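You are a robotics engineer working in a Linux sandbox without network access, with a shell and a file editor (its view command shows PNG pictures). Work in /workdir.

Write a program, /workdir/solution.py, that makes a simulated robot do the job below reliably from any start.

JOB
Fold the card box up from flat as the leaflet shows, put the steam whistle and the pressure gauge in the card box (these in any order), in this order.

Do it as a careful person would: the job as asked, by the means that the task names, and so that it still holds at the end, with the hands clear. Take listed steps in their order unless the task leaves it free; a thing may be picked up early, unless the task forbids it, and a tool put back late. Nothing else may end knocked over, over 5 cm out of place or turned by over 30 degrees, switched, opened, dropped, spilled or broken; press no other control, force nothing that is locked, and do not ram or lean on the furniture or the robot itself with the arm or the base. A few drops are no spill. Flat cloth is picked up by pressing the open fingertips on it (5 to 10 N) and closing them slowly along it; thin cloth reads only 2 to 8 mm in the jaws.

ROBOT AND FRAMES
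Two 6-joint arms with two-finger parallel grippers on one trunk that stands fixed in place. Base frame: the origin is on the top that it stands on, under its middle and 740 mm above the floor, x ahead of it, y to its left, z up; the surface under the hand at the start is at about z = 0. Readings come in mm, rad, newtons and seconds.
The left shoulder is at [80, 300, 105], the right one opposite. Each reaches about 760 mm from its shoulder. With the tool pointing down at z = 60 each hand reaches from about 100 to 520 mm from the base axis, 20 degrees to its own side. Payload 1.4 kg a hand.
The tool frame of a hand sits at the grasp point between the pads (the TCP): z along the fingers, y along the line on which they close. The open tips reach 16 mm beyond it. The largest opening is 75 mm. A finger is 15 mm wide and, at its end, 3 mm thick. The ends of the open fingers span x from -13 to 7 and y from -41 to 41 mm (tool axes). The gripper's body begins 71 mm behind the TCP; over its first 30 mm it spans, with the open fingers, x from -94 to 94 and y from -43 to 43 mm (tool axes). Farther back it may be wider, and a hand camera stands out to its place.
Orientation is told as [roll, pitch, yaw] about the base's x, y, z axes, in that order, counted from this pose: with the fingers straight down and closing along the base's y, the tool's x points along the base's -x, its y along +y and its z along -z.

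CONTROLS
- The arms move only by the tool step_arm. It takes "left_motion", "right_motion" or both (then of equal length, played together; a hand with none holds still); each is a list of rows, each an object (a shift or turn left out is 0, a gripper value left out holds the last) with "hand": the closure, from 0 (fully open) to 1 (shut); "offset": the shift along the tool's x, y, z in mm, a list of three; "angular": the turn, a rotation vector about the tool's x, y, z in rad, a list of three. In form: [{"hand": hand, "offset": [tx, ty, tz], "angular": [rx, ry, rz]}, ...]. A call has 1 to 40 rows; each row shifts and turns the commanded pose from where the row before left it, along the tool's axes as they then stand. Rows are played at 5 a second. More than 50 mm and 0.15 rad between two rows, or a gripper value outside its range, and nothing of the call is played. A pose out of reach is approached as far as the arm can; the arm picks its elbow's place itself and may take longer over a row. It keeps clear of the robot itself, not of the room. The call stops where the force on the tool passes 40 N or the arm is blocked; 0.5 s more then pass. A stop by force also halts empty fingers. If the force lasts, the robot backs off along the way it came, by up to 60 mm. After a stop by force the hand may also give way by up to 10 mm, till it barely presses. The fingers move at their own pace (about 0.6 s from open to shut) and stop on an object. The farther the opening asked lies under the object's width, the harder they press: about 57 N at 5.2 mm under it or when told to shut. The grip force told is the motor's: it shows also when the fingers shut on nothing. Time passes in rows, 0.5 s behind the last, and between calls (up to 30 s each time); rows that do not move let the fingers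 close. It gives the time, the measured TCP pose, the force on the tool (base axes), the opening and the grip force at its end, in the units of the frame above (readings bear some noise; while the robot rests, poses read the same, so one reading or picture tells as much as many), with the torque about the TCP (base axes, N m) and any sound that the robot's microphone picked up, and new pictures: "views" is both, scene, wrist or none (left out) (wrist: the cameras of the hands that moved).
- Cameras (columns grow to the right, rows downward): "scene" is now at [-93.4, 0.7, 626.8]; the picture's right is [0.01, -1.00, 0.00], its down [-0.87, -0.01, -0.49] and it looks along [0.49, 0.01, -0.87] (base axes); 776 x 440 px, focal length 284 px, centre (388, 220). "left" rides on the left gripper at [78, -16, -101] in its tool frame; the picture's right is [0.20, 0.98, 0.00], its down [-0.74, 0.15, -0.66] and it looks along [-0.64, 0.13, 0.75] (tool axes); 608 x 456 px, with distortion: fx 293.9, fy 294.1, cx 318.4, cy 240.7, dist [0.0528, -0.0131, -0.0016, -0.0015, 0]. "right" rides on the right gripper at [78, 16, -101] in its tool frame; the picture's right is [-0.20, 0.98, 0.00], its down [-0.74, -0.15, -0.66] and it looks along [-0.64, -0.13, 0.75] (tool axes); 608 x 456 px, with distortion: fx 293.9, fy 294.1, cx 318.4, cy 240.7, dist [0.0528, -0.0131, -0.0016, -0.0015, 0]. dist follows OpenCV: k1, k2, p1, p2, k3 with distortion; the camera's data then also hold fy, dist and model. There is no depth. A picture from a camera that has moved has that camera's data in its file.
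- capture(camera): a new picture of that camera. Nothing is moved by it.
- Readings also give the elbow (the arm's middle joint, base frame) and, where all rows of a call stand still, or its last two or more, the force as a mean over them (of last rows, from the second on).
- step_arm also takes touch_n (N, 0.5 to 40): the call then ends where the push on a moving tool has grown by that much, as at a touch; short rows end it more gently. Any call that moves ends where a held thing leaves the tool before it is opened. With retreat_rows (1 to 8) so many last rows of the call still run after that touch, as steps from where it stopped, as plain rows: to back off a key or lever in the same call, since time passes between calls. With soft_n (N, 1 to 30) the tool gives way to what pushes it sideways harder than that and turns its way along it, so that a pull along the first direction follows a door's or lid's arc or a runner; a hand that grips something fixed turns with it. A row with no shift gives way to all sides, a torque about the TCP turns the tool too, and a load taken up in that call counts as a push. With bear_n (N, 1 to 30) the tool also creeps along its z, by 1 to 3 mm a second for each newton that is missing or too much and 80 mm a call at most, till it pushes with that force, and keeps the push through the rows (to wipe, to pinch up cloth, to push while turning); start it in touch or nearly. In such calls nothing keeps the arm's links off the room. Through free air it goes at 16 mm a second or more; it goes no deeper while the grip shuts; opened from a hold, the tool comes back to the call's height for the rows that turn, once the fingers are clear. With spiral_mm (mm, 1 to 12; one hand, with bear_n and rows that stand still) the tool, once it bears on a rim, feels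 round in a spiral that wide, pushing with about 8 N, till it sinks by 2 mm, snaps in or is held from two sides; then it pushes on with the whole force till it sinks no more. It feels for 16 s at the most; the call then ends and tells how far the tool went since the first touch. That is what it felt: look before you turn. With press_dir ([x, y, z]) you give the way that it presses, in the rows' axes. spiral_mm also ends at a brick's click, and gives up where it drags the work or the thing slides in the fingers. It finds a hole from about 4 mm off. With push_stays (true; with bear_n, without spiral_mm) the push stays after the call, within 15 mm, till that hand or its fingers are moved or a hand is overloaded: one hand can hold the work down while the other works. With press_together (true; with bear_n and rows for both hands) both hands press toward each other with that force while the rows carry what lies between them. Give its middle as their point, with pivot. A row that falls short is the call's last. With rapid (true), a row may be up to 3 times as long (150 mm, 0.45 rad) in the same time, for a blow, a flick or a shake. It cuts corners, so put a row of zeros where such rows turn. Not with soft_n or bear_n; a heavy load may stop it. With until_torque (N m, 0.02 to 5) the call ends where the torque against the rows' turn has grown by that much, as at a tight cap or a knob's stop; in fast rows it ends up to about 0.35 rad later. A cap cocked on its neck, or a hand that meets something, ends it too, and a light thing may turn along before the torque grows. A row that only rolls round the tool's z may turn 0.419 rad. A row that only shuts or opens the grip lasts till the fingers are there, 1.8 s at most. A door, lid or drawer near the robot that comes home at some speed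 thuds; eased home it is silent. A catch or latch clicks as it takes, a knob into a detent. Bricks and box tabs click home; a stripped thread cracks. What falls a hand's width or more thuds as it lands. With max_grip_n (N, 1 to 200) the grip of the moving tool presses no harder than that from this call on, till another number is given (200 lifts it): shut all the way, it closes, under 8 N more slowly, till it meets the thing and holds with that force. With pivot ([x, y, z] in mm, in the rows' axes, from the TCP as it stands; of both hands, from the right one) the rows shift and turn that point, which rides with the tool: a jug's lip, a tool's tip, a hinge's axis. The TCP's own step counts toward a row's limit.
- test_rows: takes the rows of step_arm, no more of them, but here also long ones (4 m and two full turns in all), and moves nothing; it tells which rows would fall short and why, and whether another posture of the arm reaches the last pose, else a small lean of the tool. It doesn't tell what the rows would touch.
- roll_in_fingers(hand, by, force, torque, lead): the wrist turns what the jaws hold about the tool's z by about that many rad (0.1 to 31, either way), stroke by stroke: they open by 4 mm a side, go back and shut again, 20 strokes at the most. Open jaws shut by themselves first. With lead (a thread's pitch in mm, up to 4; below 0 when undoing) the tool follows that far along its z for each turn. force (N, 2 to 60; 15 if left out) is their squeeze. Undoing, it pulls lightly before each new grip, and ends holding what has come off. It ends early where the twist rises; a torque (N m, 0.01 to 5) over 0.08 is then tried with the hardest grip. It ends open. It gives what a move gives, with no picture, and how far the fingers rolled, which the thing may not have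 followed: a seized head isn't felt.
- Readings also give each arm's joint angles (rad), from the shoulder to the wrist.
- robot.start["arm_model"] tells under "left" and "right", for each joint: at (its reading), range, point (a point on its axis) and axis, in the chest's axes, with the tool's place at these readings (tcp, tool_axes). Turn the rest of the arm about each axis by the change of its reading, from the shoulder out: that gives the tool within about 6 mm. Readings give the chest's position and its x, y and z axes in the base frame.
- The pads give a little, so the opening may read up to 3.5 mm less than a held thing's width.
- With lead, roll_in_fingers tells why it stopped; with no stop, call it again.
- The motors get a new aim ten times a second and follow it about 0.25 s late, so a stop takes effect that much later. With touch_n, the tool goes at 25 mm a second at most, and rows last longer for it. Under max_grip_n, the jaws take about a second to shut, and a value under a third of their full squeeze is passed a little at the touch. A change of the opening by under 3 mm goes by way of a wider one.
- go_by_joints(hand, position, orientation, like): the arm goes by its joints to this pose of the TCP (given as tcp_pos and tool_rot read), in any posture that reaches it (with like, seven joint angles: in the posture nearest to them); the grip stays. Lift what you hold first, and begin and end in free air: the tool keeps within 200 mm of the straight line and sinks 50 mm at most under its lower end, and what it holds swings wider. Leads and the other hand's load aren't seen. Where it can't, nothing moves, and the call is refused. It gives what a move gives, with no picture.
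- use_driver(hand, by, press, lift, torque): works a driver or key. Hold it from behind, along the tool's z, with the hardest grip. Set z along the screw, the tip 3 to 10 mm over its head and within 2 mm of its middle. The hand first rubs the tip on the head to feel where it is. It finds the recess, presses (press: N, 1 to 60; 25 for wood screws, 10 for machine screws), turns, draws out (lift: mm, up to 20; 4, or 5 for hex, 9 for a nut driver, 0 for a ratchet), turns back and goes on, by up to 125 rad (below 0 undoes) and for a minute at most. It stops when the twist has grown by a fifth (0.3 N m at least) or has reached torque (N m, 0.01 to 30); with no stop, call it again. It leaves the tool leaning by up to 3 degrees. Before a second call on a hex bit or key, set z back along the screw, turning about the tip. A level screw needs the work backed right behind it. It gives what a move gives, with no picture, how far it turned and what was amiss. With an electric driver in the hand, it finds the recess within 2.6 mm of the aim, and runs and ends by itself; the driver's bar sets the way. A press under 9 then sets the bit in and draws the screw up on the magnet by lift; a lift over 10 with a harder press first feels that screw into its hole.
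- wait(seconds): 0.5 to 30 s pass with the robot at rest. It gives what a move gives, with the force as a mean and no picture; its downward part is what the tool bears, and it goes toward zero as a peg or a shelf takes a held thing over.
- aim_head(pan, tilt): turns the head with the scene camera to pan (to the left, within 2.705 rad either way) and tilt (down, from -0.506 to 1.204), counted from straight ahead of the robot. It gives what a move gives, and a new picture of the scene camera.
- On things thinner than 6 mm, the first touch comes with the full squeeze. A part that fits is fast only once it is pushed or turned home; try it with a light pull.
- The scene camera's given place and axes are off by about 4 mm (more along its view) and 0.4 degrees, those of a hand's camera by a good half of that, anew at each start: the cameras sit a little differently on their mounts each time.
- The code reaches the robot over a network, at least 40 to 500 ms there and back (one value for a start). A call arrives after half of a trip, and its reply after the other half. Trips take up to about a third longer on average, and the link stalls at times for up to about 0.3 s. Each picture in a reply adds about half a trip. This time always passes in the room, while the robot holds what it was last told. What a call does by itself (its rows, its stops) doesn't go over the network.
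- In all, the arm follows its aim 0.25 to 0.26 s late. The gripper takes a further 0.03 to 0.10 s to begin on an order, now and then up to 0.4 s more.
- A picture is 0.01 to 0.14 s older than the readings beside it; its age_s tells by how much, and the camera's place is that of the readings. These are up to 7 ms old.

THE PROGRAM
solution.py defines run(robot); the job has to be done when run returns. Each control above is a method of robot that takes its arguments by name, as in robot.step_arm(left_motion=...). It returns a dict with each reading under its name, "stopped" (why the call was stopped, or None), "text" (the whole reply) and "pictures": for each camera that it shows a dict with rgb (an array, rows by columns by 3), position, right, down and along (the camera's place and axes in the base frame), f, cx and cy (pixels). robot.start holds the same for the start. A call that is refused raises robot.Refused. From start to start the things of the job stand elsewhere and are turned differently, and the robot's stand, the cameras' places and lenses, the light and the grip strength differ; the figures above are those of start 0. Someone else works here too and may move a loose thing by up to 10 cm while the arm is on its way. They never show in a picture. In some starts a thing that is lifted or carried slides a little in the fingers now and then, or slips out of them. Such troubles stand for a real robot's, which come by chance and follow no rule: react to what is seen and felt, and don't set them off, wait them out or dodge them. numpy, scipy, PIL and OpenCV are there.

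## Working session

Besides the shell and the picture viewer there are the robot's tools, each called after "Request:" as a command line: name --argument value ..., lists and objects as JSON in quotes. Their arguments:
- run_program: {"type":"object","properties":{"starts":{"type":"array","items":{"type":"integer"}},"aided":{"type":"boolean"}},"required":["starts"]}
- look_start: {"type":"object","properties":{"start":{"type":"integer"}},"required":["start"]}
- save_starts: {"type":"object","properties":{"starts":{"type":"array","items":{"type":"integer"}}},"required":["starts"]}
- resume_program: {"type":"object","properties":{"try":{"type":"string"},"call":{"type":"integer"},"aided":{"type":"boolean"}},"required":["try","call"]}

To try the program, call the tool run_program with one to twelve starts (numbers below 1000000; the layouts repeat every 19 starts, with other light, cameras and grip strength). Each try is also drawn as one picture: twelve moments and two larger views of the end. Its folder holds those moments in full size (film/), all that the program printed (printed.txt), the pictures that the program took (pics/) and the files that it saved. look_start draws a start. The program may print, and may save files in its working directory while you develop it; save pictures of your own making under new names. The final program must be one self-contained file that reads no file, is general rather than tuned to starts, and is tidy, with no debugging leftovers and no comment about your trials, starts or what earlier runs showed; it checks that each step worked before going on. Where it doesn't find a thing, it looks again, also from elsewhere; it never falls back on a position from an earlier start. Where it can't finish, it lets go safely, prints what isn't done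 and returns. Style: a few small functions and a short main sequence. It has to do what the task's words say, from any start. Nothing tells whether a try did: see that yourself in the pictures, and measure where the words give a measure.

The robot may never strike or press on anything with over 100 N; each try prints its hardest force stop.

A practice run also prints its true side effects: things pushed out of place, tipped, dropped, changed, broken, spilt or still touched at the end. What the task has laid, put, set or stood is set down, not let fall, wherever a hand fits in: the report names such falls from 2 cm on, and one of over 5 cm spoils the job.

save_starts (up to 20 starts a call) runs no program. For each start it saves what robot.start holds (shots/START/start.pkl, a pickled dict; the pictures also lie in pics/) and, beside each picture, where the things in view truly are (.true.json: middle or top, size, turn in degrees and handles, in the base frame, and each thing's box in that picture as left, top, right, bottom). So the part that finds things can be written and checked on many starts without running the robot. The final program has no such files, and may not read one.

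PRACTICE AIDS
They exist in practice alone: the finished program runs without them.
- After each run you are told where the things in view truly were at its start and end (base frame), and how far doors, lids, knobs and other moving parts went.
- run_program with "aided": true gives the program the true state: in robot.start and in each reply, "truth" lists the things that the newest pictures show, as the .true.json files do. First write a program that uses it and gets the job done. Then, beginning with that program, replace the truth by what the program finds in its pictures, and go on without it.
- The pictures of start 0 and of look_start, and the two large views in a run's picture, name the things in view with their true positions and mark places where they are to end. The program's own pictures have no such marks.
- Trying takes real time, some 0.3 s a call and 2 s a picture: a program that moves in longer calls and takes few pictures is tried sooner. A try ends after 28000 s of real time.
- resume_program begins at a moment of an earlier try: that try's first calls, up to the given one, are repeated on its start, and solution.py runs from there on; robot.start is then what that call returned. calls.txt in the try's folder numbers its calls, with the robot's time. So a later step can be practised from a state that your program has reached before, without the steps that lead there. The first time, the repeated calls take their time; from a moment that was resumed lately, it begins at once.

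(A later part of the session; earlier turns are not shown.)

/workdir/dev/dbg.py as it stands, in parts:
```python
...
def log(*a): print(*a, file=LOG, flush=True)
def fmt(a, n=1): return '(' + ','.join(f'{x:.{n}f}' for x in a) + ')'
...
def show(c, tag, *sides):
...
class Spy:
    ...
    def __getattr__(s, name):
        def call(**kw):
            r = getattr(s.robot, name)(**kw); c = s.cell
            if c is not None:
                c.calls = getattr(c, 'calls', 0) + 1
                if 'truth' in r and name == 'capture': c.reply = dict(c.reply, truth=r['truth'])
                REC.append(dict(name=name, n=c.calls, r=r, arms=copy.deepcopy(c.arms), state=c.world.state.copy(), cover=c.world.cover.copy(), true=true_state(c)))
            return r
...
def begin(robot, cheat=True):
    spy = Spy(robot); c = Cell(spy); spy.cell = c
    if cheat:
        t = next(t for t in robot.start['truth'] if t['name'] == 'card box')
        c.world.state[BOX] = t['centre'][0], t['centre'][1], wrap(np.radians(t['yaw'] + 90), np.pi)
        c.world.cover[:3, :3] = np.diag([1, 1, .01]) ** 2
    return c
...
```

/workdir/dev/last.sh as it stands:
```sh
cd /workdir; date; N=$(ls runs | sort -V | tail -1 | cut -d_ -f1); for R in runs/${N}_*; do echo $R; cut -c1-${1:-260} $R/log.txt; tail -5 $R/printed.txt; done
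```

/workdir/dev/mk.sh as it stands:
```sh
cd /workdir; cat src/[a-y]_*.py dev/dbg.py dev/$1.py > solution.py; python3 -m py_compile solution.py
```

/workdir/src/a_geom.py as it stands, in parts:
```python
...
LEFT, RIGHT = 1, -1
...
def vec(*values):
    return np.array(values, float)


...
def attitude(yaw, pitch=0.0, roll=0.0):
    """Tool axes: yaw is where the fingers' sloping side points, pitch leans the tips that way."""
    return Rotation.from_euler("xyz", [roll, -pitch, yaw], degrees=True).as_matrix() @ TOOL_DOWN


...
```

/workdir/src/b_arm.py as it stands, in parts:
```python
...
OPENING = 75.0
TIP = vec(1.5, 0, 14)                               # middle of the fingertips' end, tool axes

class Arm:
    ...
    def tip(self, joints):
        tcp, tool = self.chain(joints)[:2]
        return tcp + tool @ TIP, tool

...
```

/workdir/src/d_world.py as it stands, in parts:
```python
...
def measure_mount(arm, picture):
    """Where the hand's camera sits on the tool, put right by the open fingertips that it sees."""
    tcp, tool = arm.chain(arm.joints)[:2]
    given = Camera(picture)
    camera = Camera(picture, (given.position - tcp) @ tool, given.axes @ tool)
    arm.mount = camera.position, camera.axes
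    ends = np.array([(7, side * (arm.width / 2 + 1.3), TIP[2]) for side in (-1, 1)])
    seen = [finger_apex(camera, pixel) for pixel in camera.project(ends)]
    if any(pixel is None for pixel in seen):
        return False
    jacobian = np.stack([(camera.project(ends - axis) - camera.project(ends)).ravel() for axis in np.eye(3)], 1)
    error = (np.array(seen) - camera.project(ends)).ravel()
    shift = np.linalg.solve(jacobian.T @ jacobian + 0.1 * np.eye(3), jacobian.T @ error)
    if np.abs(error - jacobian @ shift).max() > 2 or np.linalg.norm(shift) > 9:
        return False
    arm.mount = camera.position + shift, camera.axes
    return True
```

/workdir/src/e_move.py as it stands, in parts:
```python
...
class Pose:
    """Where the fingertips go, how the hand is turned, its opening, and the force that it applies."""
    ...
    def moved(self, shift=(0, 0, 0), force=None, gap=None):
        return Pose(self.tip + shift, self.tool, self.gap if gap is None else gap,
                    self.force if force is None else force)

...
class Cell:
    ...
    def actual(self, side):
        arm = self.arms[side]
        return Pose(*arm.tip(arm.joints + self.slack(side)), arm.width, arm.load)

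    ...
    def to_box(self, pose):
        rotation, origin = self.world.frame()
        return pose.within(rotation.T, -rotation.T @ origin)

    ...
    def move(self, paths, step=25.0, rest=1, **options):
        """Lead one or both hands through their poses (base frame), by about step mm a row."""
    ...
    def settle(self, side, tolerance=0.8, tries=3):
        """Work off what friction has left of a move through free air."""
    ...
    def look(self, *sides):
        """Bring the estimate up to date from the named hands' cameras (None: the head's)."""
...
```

```bash
sh /workdir/dev/last.sh
```

```text
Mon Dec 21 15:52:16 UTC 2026
runs/008_start0
True
True
[hover] 7s #6 | l (-0.5,65.6,14.0) e=(0.2,1.0,-1.4) F=(-1,0,1) w=0 | r (-115.0,-59.8,11.1) e=(-0.9,0.6,0.3) F=(0,-0,0) w=0 |  box=286,-50,2,-73,0
[hover] 8s #7 | l (-0.5,66.6,8.2) e=(-0.5,1.6,0.2) F=(-0,0,3) w=0 | r (-114.6,-60.4,4.5) e=(-1.6,-0.4,-0.5) F=(0,1,0) w=0 |  box=286,-50,2,-73,0
[settled] 13s #12 | l (0.4,65.1,7.8) e=(0.4,0.1,-0.2) F=(-1,1,4) w=0 | r (-113.5,-59.7,4.9) e=(-0.5,0.3,-0.1) F=(-0,-1,1) w=0 |  box=286,-50,2,-73,0
[hold] 16s #13 | l (-1.3,70.3,1.8) e=(-1.3,5.3,-1.2) F=(-1,1,22) w=0 |  box=286,-50,2,-73,0
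[down] 17s #14 | r (-113.5,-59.7,3.9) e=(-0.5,0.3,3.9) F=(1,-1,7) w=0 |  box=286,-50,2,-73,0
True
[looked] 17s #16 | l (0.2,65.1,7.4) e=(-1.4,5.7,-2.6) F=(-1,2,22) w=0 | r (-113.3,-59.4,3.8) e=(-0.5,0.3,3.9) F=(1,-1,7) w=0 |  box=286,-50,2,-73,0
[push] 19s #17 | r (-110.4,-58.2,4.4) e=(1.6,1.8,4.4) F=(-6,-1,5) w=0 |  box=286,-50,2,-73,0
[arc 3] 20s #19 | r (-108.4,-59.2,4.3) e=(2.5,0.8,1.7) F=(-6,-2,0) w=0 |  box=287,-50,2,-73,0
[arc 6] 21s #20 | r (-106.1,-60.6,4.9) e=(4.0,-0.6,-0.2) F=(-5,-2,-1) w=0 |  box=288,-50,2,-72,0
[arc 10] 23s #21 | r (-103.7,-62.5,7.4) e=(5.1,-2.4,-0.9) F=(-5,-1,-2) w=0 | N=3 box=290,-50,2,-71,0
[arc 15] 24s #23 | r (-75.3,-50.3,14.6) e=(31.6,9.7,2.5) F=(-0,-0,-1) w=0 | N=1 box=290,-50,2,-71,0
[arc 20] 25s #24 | r (-75.0,-51.8,17.2) e=(29.8,8.2,1.4) F=(-1,0,-0) w=0 | N=1 box=290,-50,2,-71,0
[arc 30] 26s #25 | r (-80.2,-56.3,22.0) e=(19.4,3.7,-0.0) F=(-0,0,-0) w=0 | N=1 box=290,-50,2,-71,0
[arc 45] 28s #26 | r (-82.8,-59.1,30.0) e=(8.4,0.9,0.3) F=(-2,0,-1) w=0 | N=1 box=290,-50,2,-71,0
[arc 60] 30s #28 | r (-72.9,-58.6,36.9) e=(9.6,1.4,0.5) F=(-0,0,-1) w=0 | N=1 box=291,-50,2,-71,0
[arc 75] 31s #29 | r (-62.9,-58.9,40.4) e=(9.5,1.1,-0.2) F=(-1,0,-0) w=0 | N=1 box=291,-50,2,-71,0
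[arc 90] 33s #30 | r (-50.1,-58.2,41.9) e=(11.4,1.8,-0.1) F=(-1,1,-0) w=0 | N=1 box=291,-50,2,-71,0
[arc 105] 35s #32 | r (-40.4,-58.5,39.6) e=(10.2,1.5,-0.9) F=(-1,0,-0) w=0 | N=1 box=291,-50,2,-71,0
[arc 120] 36s #33 | r (-29.9,-58.2,35.6) e=(10.6,1.8,-0.8) F=(-2,1,-0) w=0 | N=1 box=291,-50,2,-71,0
[off] 39s #34 | r (-114.8,-59.3,35.0) e=(0.2,0.7,0.0) F=(2,0,1) w=0 | N=1 box=291,-50,2,-71,0
[wait] 45s #37 | N=1 box=291,-50,2,-71,0
  File "solution.py", line 630, in run
    finally: pickle.dump(REC, open('rec.pkl', 'wb'))
             ~~~~~~~~~~~^^^^^^^^^^^^^^^^^^^^^^^^^^^^
_pickle.PicklingError: Can't pickle <class '<run_path>.Arm'>: import of module '<run_path>' failed
```

```bash
cd /workdir && sed -i 's/arms=copy.deepcopy(c.arms)/arms={k: copy.deepcopy(vars(a)) for k, a in c.arms.items()}/' dev/dbg.py && sed -i 's/^TIP = vec(1.5, 0, 14) /TIP = vec(0, 0, 16)   /' src/b_arm.py && sed -i 's/1.3), TIP\[2\]) for side/1.3), 14) for side/' src/d_world.py && cat > dev/e7.py <<'EOF'
def main(robot):
    c = begin(robot); B = c.at_box
    c.move({RIGHT: B(Pose((0, -50, 60), attitude(80), 75))}); log(c.look(RIGHT))
    for gap, pitch, roll in ((0,0,0),(0,10,0),(0,20,0),(0,30,0),(0,-8,0),(0,-16,0),(0,0,15),(0,0,30),(0,0,45),(40,0,15),(40,0,30),(40,0,45),(40,0,0)):
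        T = attitude(70, pitch, roll); p = Pose((-10, -50, 3 + gap/2*np.sin(np.radians(roll))), T, gap)
        c.move({RIGHT: B(p.moved((0, 0, 14)))}); c.look(RIGHT)
        c.move({RIGHT: [B(p.moved((0, 0, 3))), B(p.moved((0, 0, 0), force=(0, 0, -3)))]}, step=3); c.look(RIGHT)
        a = c.to_box(c.actual(RIGHT)); d = -a.tool[2]
        show(c, f'{gap} {pitch} {roll}', RIGHT); log('      down in tool', fmt(d, 3), 'support beyond TIP', round(a.tip[2] - 3 - abs(d[1])*a.gap/2, 2))
        c.move({RIGHT: B(p.moved((0, 0, 14)))}, rest=0)
    def fork(phi, gap, press, inner=-55):
        T = attitude(90, 0, phi); y = T[:, 1] * np.sign(T[0, 1])
        return Pose(vec(inner, -20, 3) - y * gap / 2, T, gap, (0, 0, -press))
    for sg in (1, -1):
        T = attitude(90, 0, sg*10); log(sg, T[:, 2], T[:, 1])
    c.move({RIGHT: B(fork(0, 60, 0).moved((0, 0, 15)))}); c.look(RIGHT)
    c.move({RIGHT: B(fork(2, 60, 0).moved((0, 0, 4)))}, step=5); c.settle(RIGHT); c.look(RIGHT); show(c, 'hover', RIGHT)
EOF
sh dev/mk.sh e7
```

```text
(no output)
```

Request:
run_program --starts '[0]' --aided true

```text
start 0: the program crashed; ended at 42 s after 43 calls; force stops 0; side effects: none; picture: runs/009_start0/film.png
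truly, at the start (base frame, mm): card box middle [286.0, -50.0, 2.0], turned -73.0 degrees; steam whistle middle [429.0, 269.0, 14.0], turned 179.0 degrees; card box inside top [290.0, -49.0, 3.0], turned -73.0 degrees; pressure gauge middle [302.0, -314.0, 12.0], turned -52.0 degrees; card box right inner wall middle [335.0, -214.0, 2.0], turned to 0.0 degrees (shut 90.0, open 0.0); card box right wall top middle [327.0, -189.0, 2.0], turned to 0.0 degrees (shut 90.0, open 0.0); card box right outer wall middle [319.0, -162.0, 2.0], turned to 0.0 degrees (shut 90.0, open 0.0); card box right back ear middle [400.0, -138.0, 2.0], turned to 0.0 degrees (shut 90.0, open 0.0); card box right front ear middle [238.0, -186.0, 2.0], turned to 0.0 degrees (shut 90.0, open 0.0); card box left back ear middle [333.0, 86.0, 2.0], turned to 0.0 degrees (shut 90.0, open 0.0); card box left inner wall middle [237.0, 115.0, 2.0], turned to 0.0 degrees (shut 90.0, open 0.0); card box left wall top middle [244.0, 89.0, 2.0], turned to 0.0 degrees (shut 90.0, open 0.0); card box back wall middle [368.0, -25.0, 2.0], turned to 0.0 degrees (shut 90.0, open 0.0); card box left outer wall middle [252.0, 63.0, 2.0], turned to 0.0 degrees (shut 90.0, open 0.0); card box front wall middle [204.0, -74.0, 2.0], turned to 0.0 degrees (shut 90.0, open 0.0); box leaflet middle [605.0, 37.0, 133.0], turned -88.0 degrees
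truly, at the end (base frame, mm): card box middle [285.0, -50.0, 2.0], turned -73.0 degrees; steam whistle middle [429.0, 269.0, 14.0], turned 179.0 degrees; card box inside top [289.0, -49.0, 3.0], turned -73.0 degrees; pressure gauge middle [302.0, -314.0, 12.0], turned -52.0 degrees; card box right outer wall middle [319.0, -162.0, 2.0], turned to 0.0 degrees (shut 90.0, open 0.0); card box back wall middle [368.0, -25.0, 2.0], turned to 0.0 degrees (shut 90.0, open 0.0); card box right back ear middle [400.0, -138.0, 2.0], turned to 0.0 degrees (shut 90.0, open 0.0); card box right wall top middle [327.0, -189.0, 2.0], turned to -0.0 degrees (shut 90.0, open 0.0); card box front wall middle [203.0, -74.0, 2.0], turned to 0.0 degrees (shut 90.0, open 0.0); card box right front ear middle [238.0, -186.0, 2.0], turned to 0.0 degrees (shut 90.0, open 0.0); card box right inner wall middle [334.0, -214.0, 2.0], turned to -0.0 degrees (shut 90.0, open 0.0); card box left outer wall middle [252.0, 63.0, 2.0], turned to 0.0 degrees (shut 90.0, open 0.0); card box left back ear middle [333.0, 86.0, 2.0], turned to 0.0 degrees (shut 90.0, open 0.0); card box left wall top middle [244.0, 89.0, 2.0], turned to -0.0 degrees (shut 90.0, open 0.0); card box left front ear middle [171.0, 38.0, 2.0], turned to 0.0 degrees (shut 90.0, open 0.0); card box left inner wall middle [237.0, 115.0, 2.0], turned to -0.0 degrees (shut 90.0, open 0.0)
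truly, parts that move: card box right inner wall turns from 90 (shut) to 0 (open) degrees: 0 at the start, 0 to 0 on the way, -0 at the end; card box right wall top turns from 90 (shut) to 0 (open) degrees: 0 at the start, 0 to 0 on the way, -0 at the end; card box right outer wall turns from 90 (shut) to 0 (open) degrees: 0 at the start, 0 to 0 on the way, 0 at the end; card box right back ear turns from 90 (shut) to 0 (open) degrees: 0 at the start, 0 to 0 on the way, 0 at the end; card box right front ear turns from 90 (shut) to 0 (open) degrees: 0 at the start, 0 to 0 on the way, 0 at the end; card box left back ear turns from 90 (shut) to 0 (open) degrees: 0 at the start, 0 to 0 on the way, 0 at the end; card box left inner wall turns from 90 (shut) to 0 (open) degrees: 0 at the start, 0 to 0 on the way, -0 at the end; card box left wall top turns from 90 (shut) to 0 (open) degrees: 0 at the start, 0 to 0 on the way, -0 at the end
Traceback (most recent call last):
  File "solution.py", line 629, in run
    try: main(robot)
         ~~~~^^^^^^^
  File "solution.py", line 636, in main
    c.move({RIGHT: B(p.moved((0, 0, 14)))}); c.look(RIGHT)
    ~~~~~~^^^^^^^^^^^^^^^^^^^^^^^^^^^^^^^^^
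  File "solution.py", line 537, in move
    return self.play(rows, **options)
           ~~~~~~~~~^^^^^^^^^^^^^^^^^
  File "solution.py", line 542, in play
    self.take(self.robot.step_arm(**motions, views="none", **options))
              ~~~~~~~~~~~~~~~~~~~^^^^^^^^^^^^^^^^^^^^^^^^^^^^^^^^^^^^
  File "solution.py", line 612, in call
    r = getattr(s.robot, name)(**kw); c = s.cell
Refused: row 4 steps farther than a row can; nothing moved
```

```bash
sh /workdir/dev/last.sh
```

```text
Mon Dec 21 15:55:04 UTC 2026
runs/009_start0
True
[0 0 0] 8s #6 | r (-10.7,-49.7,2.8) e=(-0.7,0.5,-0.2) F=(0,1,7) w=0 |  box=286,-50,2,-73,0
      down in tool (0.000,-0.004,1.000) support beyond TIP -0.21
[0 10 0] 12s #11 | r (-11.1,-50.5,3.7) e=(-2.3,-0.4,0.4) F=(-0,-1,5) w=0 |  box=286,-50,2,-73,0
      down in tool (0.172,-0.003,0.985) support beyond TIP 0.75
[0 20 0] 17s #16 | r (-10.4,-50.9,4.9) e=(-1.5,-0.3,2.2) F=(0,-1,8) w=0 |  box=286,-50,2,-73,0
      down in tool (0.341,-0.001,0.940) support beyond TIP 1.93
[0 30 0] 21s #21 | r (-10.3,-50.9,6.0) e=(-1.2,-0.9,2.6) F=(-0,-1,10) w=0 |  box=286,-50,2,-73,0
      down in tool (0.499,-0.005,0.866) support beyond TIP 3.03
[0 -8 0] 26s #26 | r (-10.0,-47.4,3.6) e=(1.0,1.8,0.2) F=(-0,1,6) w=0 |  box=285,-50,2,-73,0
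      down in tool (-0.136,-0.004,0.991) support beyond TIP 0.56
[0 -16 0] 30s #31 | r (-9.4,-49.5,4.6) e=(0.6,1.8,1.4) F=(-0,-0,6) w=0 |  box=285,-50,2,-73,0
      down in tool (-0.277,0.004,0.961) support beyond TIP 1.56
[0 0 15] 35s #36 | r (-9.0,-50.2,3.2) e=(1.3,0.1,0.1) F=(-1,-0,5) w=0 |  box=285,-50,2,-73,0
      down in tool (0.002,-0.255,0.967) support beyond TIP 0.2
[0 0 30] 41s #41 | r (10.0,-44.4,3.7) e=(3.7,1.5,7.9) F=(4,-0,9) w=0 |  box=285,-50,2,-73,0
      down in tool (0.058,-0.432,0.900) support beyond TIP 0.68
    return self._answer()
           ~~~~~~~~~~~~^^
Refused: row 4 steps farther than a row can; nothing moved
```

```bash
cd /workdir; ls; ls src dev runs; wc -l src/*.py dev/*.py; cat src/a_geom.py src/b_arm.py
```

```text
__pycache__
dev
pics
runs
shots
solution.py
src
start0
dev:
base.py
dbg.py
e1.py
e2.py
e3.py
e4.py
e5.py
e6.py
e7.py
fit0.py
kin.py
last.sh
lib.py
mk.sh
mont.py
viz.py

runs:
002_start0
003_start0
004_start0
005_start0
006_start0
007_start0
007_start10
008_start0
009_start0

src:
a_geom.py
b_arm.py
c_card.py
d_world.py
e_move.py
   74 src/a_geom.py
   88 src/b_arm.py
  102 src/c_card.py
  190 src/d_world.py
  129 src/e_move.py
   64 dev/base.py
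   47 dev/dbg.py
   17 dev/e1.py
   18 dev/e2.py
   11 dev/e3.py
   18 dev/e4.py
   26 dev/e5.py
   21 dev/e6.py
   17 dev/e7.py
   56 dev/fit0.py
   26 dev/kin.py
   11 dev/lib.py
   10 dev/mont.py
   30 dev/viz.py
  955 total
import cv2
import numpy as np
from scipy.spatial.transform import Rotation

# Lengths are in mm and forces in N. Angles are in rad, except fold angles and
# hand attitudes, which are in degrees.
LEFT, RIGHT = 1, -1
NAME = {LEFT: "left", RIGHT: "right"}
UP = np.array([0.0, 0.0, 1.0])
TOOL_DOWN = np.diag([-1.0, 1.0, -1.0])


class Trouble(Exception):
    """A step that could not be brought to its end."""


def vec(*values):
    return np.array(values, float)


def turn(vector):
    return cv2.Rodrigues(np.asarray(vector, float))[0]


def turn_vector(matrix):
    return Rotation.from_matrix(matrix).as_rotvec()


def attitude(yaw, pitch=0.0, roll=0.0):
    """Tool axes: yaw is where the fingers' sloping side points, pitch leans the tips that way."""
    return Rotation.from_euler("xyz", [roll, -pitch, yaw], degrees=True).as_matrix() @ TOOL_DOWN


def wrap(angle, period=2 * np.pi):
    return (angle + period / 2) % period - period / 2


class Camera:
    """A picture and the place that it was taken from."""

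    def __init__(self, picture, position=None, axes=None):
        self.picture = picture
        self.rgb = picture["rgb"]
        self.position = np.array(picture["position"], float) if position is None else position
        self.axes = np.array([picture[k] for k in ("right", "down", "along")], float) if axes is None else axes
        self.focal = vec(picture["f"], picture.get("fy", picture["f"]))
        self.centre = vec(picture["cx"], picture["cy"])
        self.dist = np.array(picture.get("dist", [0] * 5), float)

    def project(self, points):
        local = (np.asarray(points, float) - self.position) @ self.axes.T
        depth = np.maximum(local[..., 2], 1.0)
        x, y = local[..., 0] / depth, local[..., 1] / depth
        k1, k2, p1, p2 = self.dist[:4]
        r2 = np.minimum(x * x + y * y, 2.5)
        gain = 1 + k1 * r2 + k2 * r2 * r2
        bent = np.stack([x * gain + 2 * p1 * x * y + p2 * (r2 + 2 * x * x),
                         y * gain + 2 * p2 * x * y + p1 * (r2 + 2 * y * y)], -1)
        return np.where(local[..., 2:] > 5, np.clip(bent, -9, 9) * self.focal + self.centre, -1e4)

    def rays(self, pixels):
        ideal = (np.asarray(pixels, float).reshape(-1, 1, 2) - self.centre) / self.focal
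        ideal = cv2.undistortPoints(ideal, np.eye(3), self.dist).reshape(-1, 2)
        return np.c_[ideal, np.ones(len(ideal))] @ self.axes

    def on_plane(self, pixels, height):
        rays = self.rays(pixels)
        return self.position + rays * ((height - self.position[2]) / np.minimum(rays[:, 2:], -1e-3))

    def inside(self, pixels, margin=4):
        size = np.array(self.rgb.shape[1::-1])
        return ((pixels > margin) & (pixels < size - 1 - margin)).all(-1)


# ---------------------------------------------------------------- arms

JOINTS = [0, 1, 3, 4, 5, 6]
STIFFNESS = vec(80, 80, 80, 10, 10, 10) * 1000      # N mm per rad
FRICTION_LAG = np.radians([0.25, 0.58, 0.54, 0.33, 0.48, 0.43])
OPENING = 75.0
TIP = vec(0, 0, 16)                                 # middle of the fingertips' end, tool axes


class Arm:
    """Kinematics of one arm, with what it reads and what it was last told."""

    def __init__(self, start, side):
        self.side, self.name = side, NAME[side]
        model = start["arm_model"][self.name]
        chest, origin = np.array(start["chest axes"]).T, np.array(start["chest position"])
        self.home = np.array(model["at"])[JOINTS]
        self.range = np.array(model["range"])[JOINTS]
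        self.points = np.array(model["point"])[JOINTS] @ chest.T + origin
        axes = np.array(model["axis"])[JOINTS] @ chest.T
        self.axes = axes / np.linalg.norm(axes, axis=1, keepdims=True)
        self.tcp = chest @ model["tcp"] + origin
        self.tool = Rotation.from_matrix(chest @ np.array(model["tool_axes"]).T).as_matrix()
        self.joints, self.aim, self.meant = self.home.copy(), self.home.copy(), self.home.copy()
        self.lag, self.trim = np.zeros(6), np.zeros(6)
        self.width, self.gap, self.force = OPENING, OPENING, np.zeros(3)
        self.load = np.zeros(3)
        self.mount = None

    def chain(self, joints):
        """TCP, tool axes, and a point and the axis of every joint."""
        rotation, shift, points, axes = np.eye(3), np.zeros(3), [], []
        for point, axis, angle in zip(self.points, self.axes, joints - self.home):
            points.append(rotation @ point + shift)
            axes.append(rotation @ axis)
            step = turn(axis * angle)
            shift = shift + rotation @ (point - step @ point)
            rotation = rotation @ step
        return rotation @ self.tcp + shift, rotation @ self.tool, np.array(points), np.array(axes)

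    def tip(self, joints):
        tcp, tool = self.chain(joints)[:2]
        return tcp + tool @ TIP, tool

    def solve(self, tip, tool, joints, limits=None):
        """Joint angles that bring the fingertips nearest to a pose, and by how much they miss it."""
        limits = self.range if limits is None else limits
        for _ in range(40):
            tcp, now, points, axes = self.chain(joints)
            here = tcp + now @ TIP
            error = np.r_[tip - here, 100 * turn_vector(tool @ now.T)]
            if np.linalg.norm(error) < 0.05:
                break
            jacobian = np.r_[np.cross(axes, here - points).T, 100 * axes.T]
            step = np.linalg.solve(jacobian.T @ jacobian + 16 * np.eye(6), jacobian.T @ error)
            joints = np.clip(joints + step * min(1, 0.4 / np.abs(step).max()), *limits.T)
        return joints, np.linalg.norm(error)

    def give(self, joints, force, torque=(0, 0, 0)):
        """How far the soft joints must be led for the fingertips to push with a force."""
        tcp, tool, points, axes = self.chain(joints)
        return (np.cross(axes, tcp + tool @ TIP - points) @ force + axes @ torque) / STIFFNESS

    def read(self, reply):
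        self.joints = np.array(reply[self.name + "_joint angles"])[JOINTS]
        self.width = reply[self.name + "_width"]
        self.force = np.array(reply[self.name + "_force"])

    def row_to(self, aim, gap):
        (p0, r0), (p1, r1) = self.chain(self.aim)[:2], self.chain(aim)[:2]
        self.aim, self.gap = aim, gap
        return {"offset": (r0.T @ (p1 - p0)).tolist(), "angular": turn_vector(r0.T @ r1).tolist(),
                "hand": float(np.clip(1 - gap / OPENING, 0, 1))}


def hand_hulls(width):
    """Convex pieces of a hand in tool axes, the two fingers' first."""
    hulls = []
    for sections in ([(14, -4, 3), (-20, -32, 8)], [(-20, -32, 8), (-42, -52, 17), (-72, -94, 27)]):
        for side in (1, -1):
            hulls.append([(x, side * (width / 2 + y), z) for z, back, thick in sections
                          for x in (7, back) for y in (0, thick)])
    hulls.append([(x, y, z) for x in (8, -96) for y in (-50, 50) for z in (-70, -106)])
    hulls.append([(x, y, z) for x in (-12, -78) for y in (-32, 32) for z in (-106, -225)])
    hulls.append([(x, y, z) for x in (0, 108) for y in (-30, 30) for z in (-96, -132)])
    return [np.array(hull, float) for hull in hulls]
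```

```bash
cd /workdir; cat src/c_card.py src/d_world.py
```

```text
# ---------------------------------------------------------------- the blank
# The box's own frame: origin under the floor's middle, x across, y along, z up.

THICK = 3.0
HALF_WIDTH, HALF_LENGTH = 61.5, 93.2
WALL_EDGE, EAR_CREASE, TOP_CREASE, INNER_CREASE, INNER_EDGE = 109.5, 90.0, 141.3, 148.0, 194.3
NEAR, FAR = -1, 1
WALLS = [("wall", s) for s in (NEAR, FAR)]
EARS = [("ear", s, t) for t in (LEFT, RIGHT) for s in (NEAR, FAR)]
ENDS = [(part, t) for t in (LEFT, RIGHT) for part in ("outer", "top", "inner")]
HINGES = WALLS + EARS + ENDS
PANELS = ["floor"] + HINGES


def describe(panel):
    """A panel's parent, a point and the axis of its crease, its outline and its cut edges, all laid flat."""
    if panel == "floor":
        outline = [(s * HALF_WIDTH, t * HALF_LENGTH) for s, t in ((1, 1), (-1, 1), (-1, -1), (1, -1))]
        slot = [(19.5, 84.5), (19.5, 89.1), (45.2, 89.1), (45.2, 84.5), (19.5, 84.5)]
        cuts = [(vec(*slot[::s * t][i]) * (s, t), vec(*slot[::s * t][i + 1]) * (s, t))
                for s in (1, -1) for t in (1, -1) for i in range(4)]
        return None, None, None, np.array(outline), cuts
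    kind, s, t = panel[0], panel[1], panel[-1]
    if kind == "wall":
        parent, mirror, cut = "floor", (s, 1), [1]
        outline = [(HALF_WIDTH, -EAR_CREASE), (WALL_EDGE, -EAR_CREASE), (WALL_EDGE, EAR_CREASE), (HALF_WIDTH, EAR_CREASE)]
    elif kind == "ear":
        parent, mirror, cut = ("wall", s), (s, t), [1, 2, 3, 5]
        outline = [(64.9, EAR_CREASE), (107.5, EAR_CREASE), (105.4, 122.4), (91.6, 147.5), (68, 147.5), (64.9, 143.5)]
    else:
        parent, mirror, cut, y0, y1, x0, x1 = {
            "outer": ("floor", (1, t), [1, 3], HALF_LENGTH, TOP_CREASE, 63, 63),
            "top": (("outer", t), (1, t), [], TOP_CREASE, INNER_CREASE, 59.1, 58.7),
            "inner": (("top", t), (1, t), [1, 2, 3], INNER_CREASE, INNER_EDGE, 58.7, 55.9)}[kind]
        outline = [(-x0, y0), (x0, y0), (x1, y1), (-x1, y1)]
    cuts = [(outline[i], outline[(i + 1) % len(outline)]) for i in cut]
    if kind == "inner":
        tab = INNER_EDGE + 3.1
        cuts[1:2] = [((a, y), (b, y)) for a, b, y in ((55.9, 46, INNER_EDGE), (41, 24, tab), (18, -18, INNER_EDGE),
                                                     (-24, -41, tab), (-46, -55.9, INNER_EDGE))]
    cuts = [(vec(*a) * mirror, vec(*b) * mirror)[::mirror[0] * mirror[1]] for a, b in cuts]
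    outline = (np.array(outline, float) * mirror)[::mirror[0] * mirror[1]]
    if kind == "wall":
        return parent, vec(s * HALF_WIDTH, 0, THICK / 2), vec(0, -s, 0), outline, cuts
    return parent, vec(0, np.abs(outline[:, 1]).min() * t, THICK / 2), vec(t, 0, 0), outline, cuts


SHAPE = {panel: describe(panel) for panel in PANELS}


def edge_samples(spacing=4.0):
    """Points along all cut edges: their panel's number, place, and the edge's direction."""
    samples = []
    for number, panel in enumerate(PANELS):
        for a, b in SHAPE[panel][4]:
            length = np.linalg.norm(b - a)
            count = max(1, int(length / spacing))
            samples += [(number, *(a + (b - a) * (i + 0.5) / count), *((b - a) / length)) for i in range(count)]
    samples = np.array(samples)
    return samples[:, 0].astype(int), samples[:, 1:3], samples[:, 3:5]


EDGE_PANEL, EDGE_POINT, EDGE_ALONG = edge_samples()


def carried_by(panel):
    return [] if panel == "floor" else [panel] + carried_by(SHAPE[panel][0])


CARRIES = np.array([[hinge in carried_by(panel) for hinge in HINGES] for panel in PANELS])


def panel_frames(folds, rotation=np.eye(3), origin=np.zeros(3)):
    """For every panel the turn and shift that take it from the flat blank to its place."""
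    frames = {"floor": (rotation, origin)}
    for panel in HINGES:
        parent, point, axis = SHAPE[panel][:3]
        bend, (rotation, origin) = turn(axis * np.radians(folds.get(panel, 0))), frames[parent]
        frames[panel] = rotation @ bend, origin + rotation @ (point - bend @ point)
    return frames


def within(outline, points, margin=0.0):
    along = np.roll(outline, -1, 0) - outline
    along /= np.linalg.norm(along, axis=1, keepdims=True)
    offset = points[..., None, :2] - outline
    return (along[:, 0] * offset[..., 1] - along[:, 1] * offset[..., 0] > -margin).all(-1)


def hidden(frames, eye, points, owners):
    """Which points lie behind another panel, seen from the eye."""
    covered = np.zeros(len(points), bool)
    for number, panel in enumerate(PANELS):
        rotation, origin = frames[panel]
        start = (eye - origin) @ rotation - UP * THICK / 2
        end = (points - origin) @ rotation - UP * THICK / 2
        crosses = (end[:, 2] * np.sign(start[2]) < -1) & (owners != number)
        share = start[2] / np.where(crosses, start[2] - end[:, 2], 1)
        covered |= crosses & within(SHAPE[panel][3], start + (end - start) * share[:, None], 2)
    return covered


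# ---------------------------------------------------------------- seeing the box

BOX, FOLDS, HEAD = slice(0, 3), slice(3, 15), slice(27, 33)
SLACK = {LEFT: slice(15, 21), RIGHT: slice(21, 27)}


def card_coloured(rgb):
    red, green, blue = np.moveaxis(np.asarray(rgb, np.float32), -1, 0)
    return (red - green > 0.06 * red) & (green > blue) & (red > 45)


def find_edges(image, pixels, normals, reach):
    """For every pixel, how far along its normal the card's face ends, and whether it does."""
    steps = np.arange(-reach.max() - 3, reach.max() + 3.01, 0.5)
    line = pixels[:, None] + steps[:, None] * normals[:, None]
    side = normals[:, None, ::-1] * (1, -1)
    colours = sum(cv2.remap(image, (line + k * side).astype(np.float32), None, cv2.INTER_LINEAR,
                            borderMode=cv2.BORDER_REPLICATE) for k in (-1, 0, 1)) / 3
    red, steps = colours[..., 0], steps[6:-6]
    drop = (red[:, 4:-8] - red[:, 8:-4]) / (red[:, 4:-8] + 20) * card_coloured(colours[:, :-12])
    score = (np.minimum(drop, 0.5) * np.exp(-0.5 * (steps / reach[:, None]) ** 2) + 0.2 * drop)
    best, rows = np.argmax(score * (np.abs(steps) <= reach[:, None]), 1), np.arange(len(pixels))
    slope = np.pad(red[:, 5:-7] - red[:, 7:-5], ((0, 0), (1, 1)), constant_values=-1e3)
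    for _ in range(3):
        best = best + np.argmax([slope[rows, best + k] for k in range(3)], 0) - 1
    before, peak, after = (slope[rows, best + k] for k in range(3))
    shift = np.clip(0.25 * (before - after) / np.minimum(before - 2 * peak + after, -1e-6), -0.25, 0.25)
    return steps[best] + shift, drop[rows, best] > 0.13


class World:
    """A Kalman estimate of the box's place, its folds, and what the arms and the head misread."""

    def __init__(self, arms):
        self.arms = arms
        self.state = np.zeros(33)
        self.cover = np.diag(np.r_[30, 30, 0.2, [0.01] * 12, [np.radians(3)] * 12, [3] * 3, [0.006] * 3] ** 2)

    def doubt(self, part, spread):
        index = np.arange(len(self.state))[part]
        self.cover[index, index] += np.square(spread)

    def fold(self, hinge):
        return self.state[FOLDS][HINGES.index(hinge)]

    def expect(self, hinge, angle, spread):
        index = FOLDS.start + HINGES.index(hinge)
        self.state[index] = angle
        self.cover[index, :] = self.cover[:, index] = 0
        self.cover[index, index] = spread ** 2

    def frame(self, state=None):
        x, y, yaw = (self.state if state is None else state)[BOX]
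        return turn(UP * yaw), vec(x, y, 0)

    def panels(self, state=None):
        state = self.state if state is None else state
        return panel_frames(dict(zip(HINGES, state[FOLDS])), *self.frame(state))

    def true_joints(self, arm, state=None):
        return arm.joints + (self.state if state is None else state)[SLACK[arm.side]]

    def camera(self, picture, arm, state=None):
        state = self.state if state is None else state
        if arm is None:
            given, error = Camera(picture), state[HEAD]
            return Camera(picture, given.position + error[:3] @ given.axes, given.axes @ turn(error[3:] @ given.axes).T)
        tcp, tool = arm.chain(self.true_joints(arm, state))[:2]
        return Camera(picture, tcp + tool @ arm.mount[0], arm.mount[1] @ tool.T)

    def robot_mask(self, camera, viewer):
        mask = np.zeros(camera.rgb.shape[:2], np.uint8)
        for arm in self.arms.values():
            tcp, tool, points, _ = arm.chain(self.true_joints(arm))
            hulls = [hull @ tool.T + tcp for hull in hand_hulls(arm.width)]
            if arm is viewer:
                hulls = hulls[:4]
            else:
                cube = 30 * np.r_[np.eye(3), -np.eye(3)] * 1.4
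                hulls += [np.r_[a + cube, b + cube] for a, b in zip(points[:4], points[1:5])]
            layer = np.zeros_like(mask)
            for hull in hulls:
                pixels = camera.project(hull)
                if (pixels > -9999).all():
                    cv2.fillConvexPoly(layer, cv2.convexHull(pixels.astype(np.int32)), 1)
            mask |= cv2.dilate(layer, np.ones((9, 9), np.uint8))
        return mask

    def edges_in_view(self, camera, arm, state):
        """The cut edges that a camera should see: pixels, normals, and how they shift with the state."""
        frames = self.panels(state)
        rotation = np.array([frames[p][0] for p in PANELS])[EDGE_PANEL]
        origin = np.array([frames[p][1] for p in PANELS])[EDGE_PANEL]
        place = np.einsum("nij,nj->ni", rotation[..., :2], EDGE_POINT) + origin
        sight = camera.position - place
        facing = (sight * rotation[..., 2]).sum(1) / np.linalg.norm(sight, axis=1)
        place += rotation[..., 2] * THICK * (facing > 0)[:, None]
        pixels = camera.project(place)
        keep = np.flatnonzero(camera.inside(pixels) & (np.abs(facing) > 0.1))
        keep = keep[~hidden(frames, camera.position, place[keep], EDGE_PANEL[keep])]
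        place, pixels, rotation = place[keep], pixels[keep], rotation[keep]
        shift = np.stack([camera.project(place + 0.1 * axis) - pixels for axis in np.eye(3)], -1) / 0.1
        along = np.einsum("nai,nij,nj->na", shift, rotation[..., :2], EDGE_ALONG[keep])
        out = np.einsum("nai,nij,nj->na", shift, rotation[..., :2], EDGE_ALONG[keep, ::-1] * (1, -1))
        normals = along[:, ::-1] * (1, -1) / np.maximum(np.linalg.norm(along, axis=1, keepdims=True), 1e-9)
        normals *= np.sign((normals * out).sum(1))[:, None]
        gain = np.einsum("na,nai->ni", normals, shift)

        def about(points, axes):
            return np.einsum("ni,nki->nk", gain, np.cross(axes, place[:, None] - points))

        jacobian = np.zeros((len(keep), len(state)))
        jacobian[:, BOX] = np.c_[gain[:, :2], about(frames["floor"][1][None], UP[None])]
        creases = np.array([(frames[h][0] @ SHAPE[h][1] + frames[h][1], frames[h][0] @ SHAPE[h][2]) for h in HINGES])
        jacobian[:, FOLDS] = np.radians(about(creases[:, 0], creases[:, 1])) * CARRIES[EDGE_PANEL[keep]]
        if arm is None:
            jacobian[:, HEAD] = -np.c_[gain @ camera.axes.T, about(camera.position[None], camera.axes)]
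        else:
            jacobian[:, SLACK[arm.side]] = -about(*arm.chain(self.true_joints(arm, state))[2:])
        return pixels, normals, jacobian, EDGE_PANEL[keep]

    def fit(self, views, state=None):
        """Fit the state to the card's edges in (picture, arm) views; give it, its covariance and the matches."""
        images = [cv2.GaussianBlur(picture["rgb"].astype(np.float32), (0, 0), 0.7) for picture, _ in views]
        masks = [self.robot_mask(self.camera(picture, arm), arm) for picture, arm in views]
        state = (self.state if state is None else state).copy()
        prior = np.linalg.inv(self.cover)
        for limit in (40, 28, 18, 12, 8, 5, 3, 2.5, 2.5):
            found = []
            for (picture, arm), image, mask in zip(views, images, masks):
                camera = self.camera(picture, arm, state)
                pixels, normals, jacobian, owners = self.edges_in_view(camera, arm, state)
                if not len(pixels):
                    continue
                reach = np.clip(2.5 * np.sqrt(((jacobian @ self.cover) * jacobian).sum(1)), 2.5, limit)
                offset, good = find_edges(image, pixels, normals, reach)
                at = np.clip(pixels + normals * offset[:, None], 0, np.array(mask.shape[::-1]) - 1)
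                good &= camera.inside(at) & (mask[at[:, 1].astype(int), at[:, 0].astype(int)] == 0)
                free = mask[pixels[:, 1].astype(int), pixels[:, 0].astype(int)] == 0
                found.append((offset, jacobian, good, reach / 4, owners, free))
            if not found:
                return self.state, self.cover, np.zeros(len(PANELS)), np.zeros(len(PANELS))
            offset, jacobian, good, scale, owners, free = (np.concatenate(part) for part in zip(*found))
            step = np.zeros(len(state))
            for _ in range(6):
                weight = good / (scale ** 2 + (offset - jacobian @ step) ** 2) / 3
                information = prior + (jacobian.T * weight) @ jacobian
                step = np.linalg.solve(information, jacobian.T @ (weight * offset) + prior @ (self.state - state))
            state += step
        matched = good & (np.abs(offset - jacobian @ step) < 1.3)
        return (state, np.linalg.inv(information), np.bincount(owners[matched & free], minlength=len(PANELS)),
                np.bincount(owners[free], minlength=len(PANELS)))


def finger_apex(camera, guess):
    """The pixel of a fingertip's end near a guess, or None."""
    x, y = np.round(guess).astype(int)
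    patch = cv2.resize(camera.rgb[y - 20:y + 30, x - 22:x + 23].astype(np.float32), None, fx=4, fy=4,
                       interpolation=cv2.INTER_CUBIC).max(-1)
    patch = cv2.GaussianBlur(patch, (0, 0), 2)
    finger, ground = np.percentile(patch[-60:], 25), np.percentile(patch[:40], 30)
    if ground - finger < 12:
        return None
    _, labels = cv2.connectedComponents((patch < finger + 0.5 * (ground - finger)).astype(np.uint8))
    rows, columns = np.nonzero(labels == np.bincount(labels[-1], minlength=2)[1:].argmax() + 1)
    if not len(rows) or rows.min() < 8:
        return None
    end = rows < rows.min() + 8
    return vec(x - 22, y - 20) + (vec(columns[end].mean(), rows.min()) + 0.5) / 4 - 0.5


def measure_mount(arm, picture):
    """Where the hand's camera sits on the tool, put right by the open fingertips that it sees."""
    tcp, tool = arm.chain(arm.joints)[:2]
    given = Camera(picture)
    camera = Camera(picture, (given.position - tcp) @ tool, given.axes @ tool)
    arm.mount = camera.position, camera.axes
    ends = np.array([(7, side * (arm.width / 2 + 1.3), 14) for side in (-1, 1)])
    seen = [finger_apex(camera, pixel) for pixel in camera.project(ends)]
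    if any(pixel is None for pixel in seen):
        return False
    jacobian = np.stack([(camera.project(ends - axis) - camera.project(ends)).ravel() for axis in np.eye(3)], 1)
    error = (np.array(seen) - camera.project(ends)).ravel()
    shift = np.linalg.solve(jacobian.T @ jacobian + 0.1 * np.eye(3), jacobian.T @ error)
    if np.abs(error - jacobian @ shift).max() > 2 or np.linalg.norm(shift) > 9:
        return False
    arm.mount = camera.position + shift, camera.axes
    return True
```

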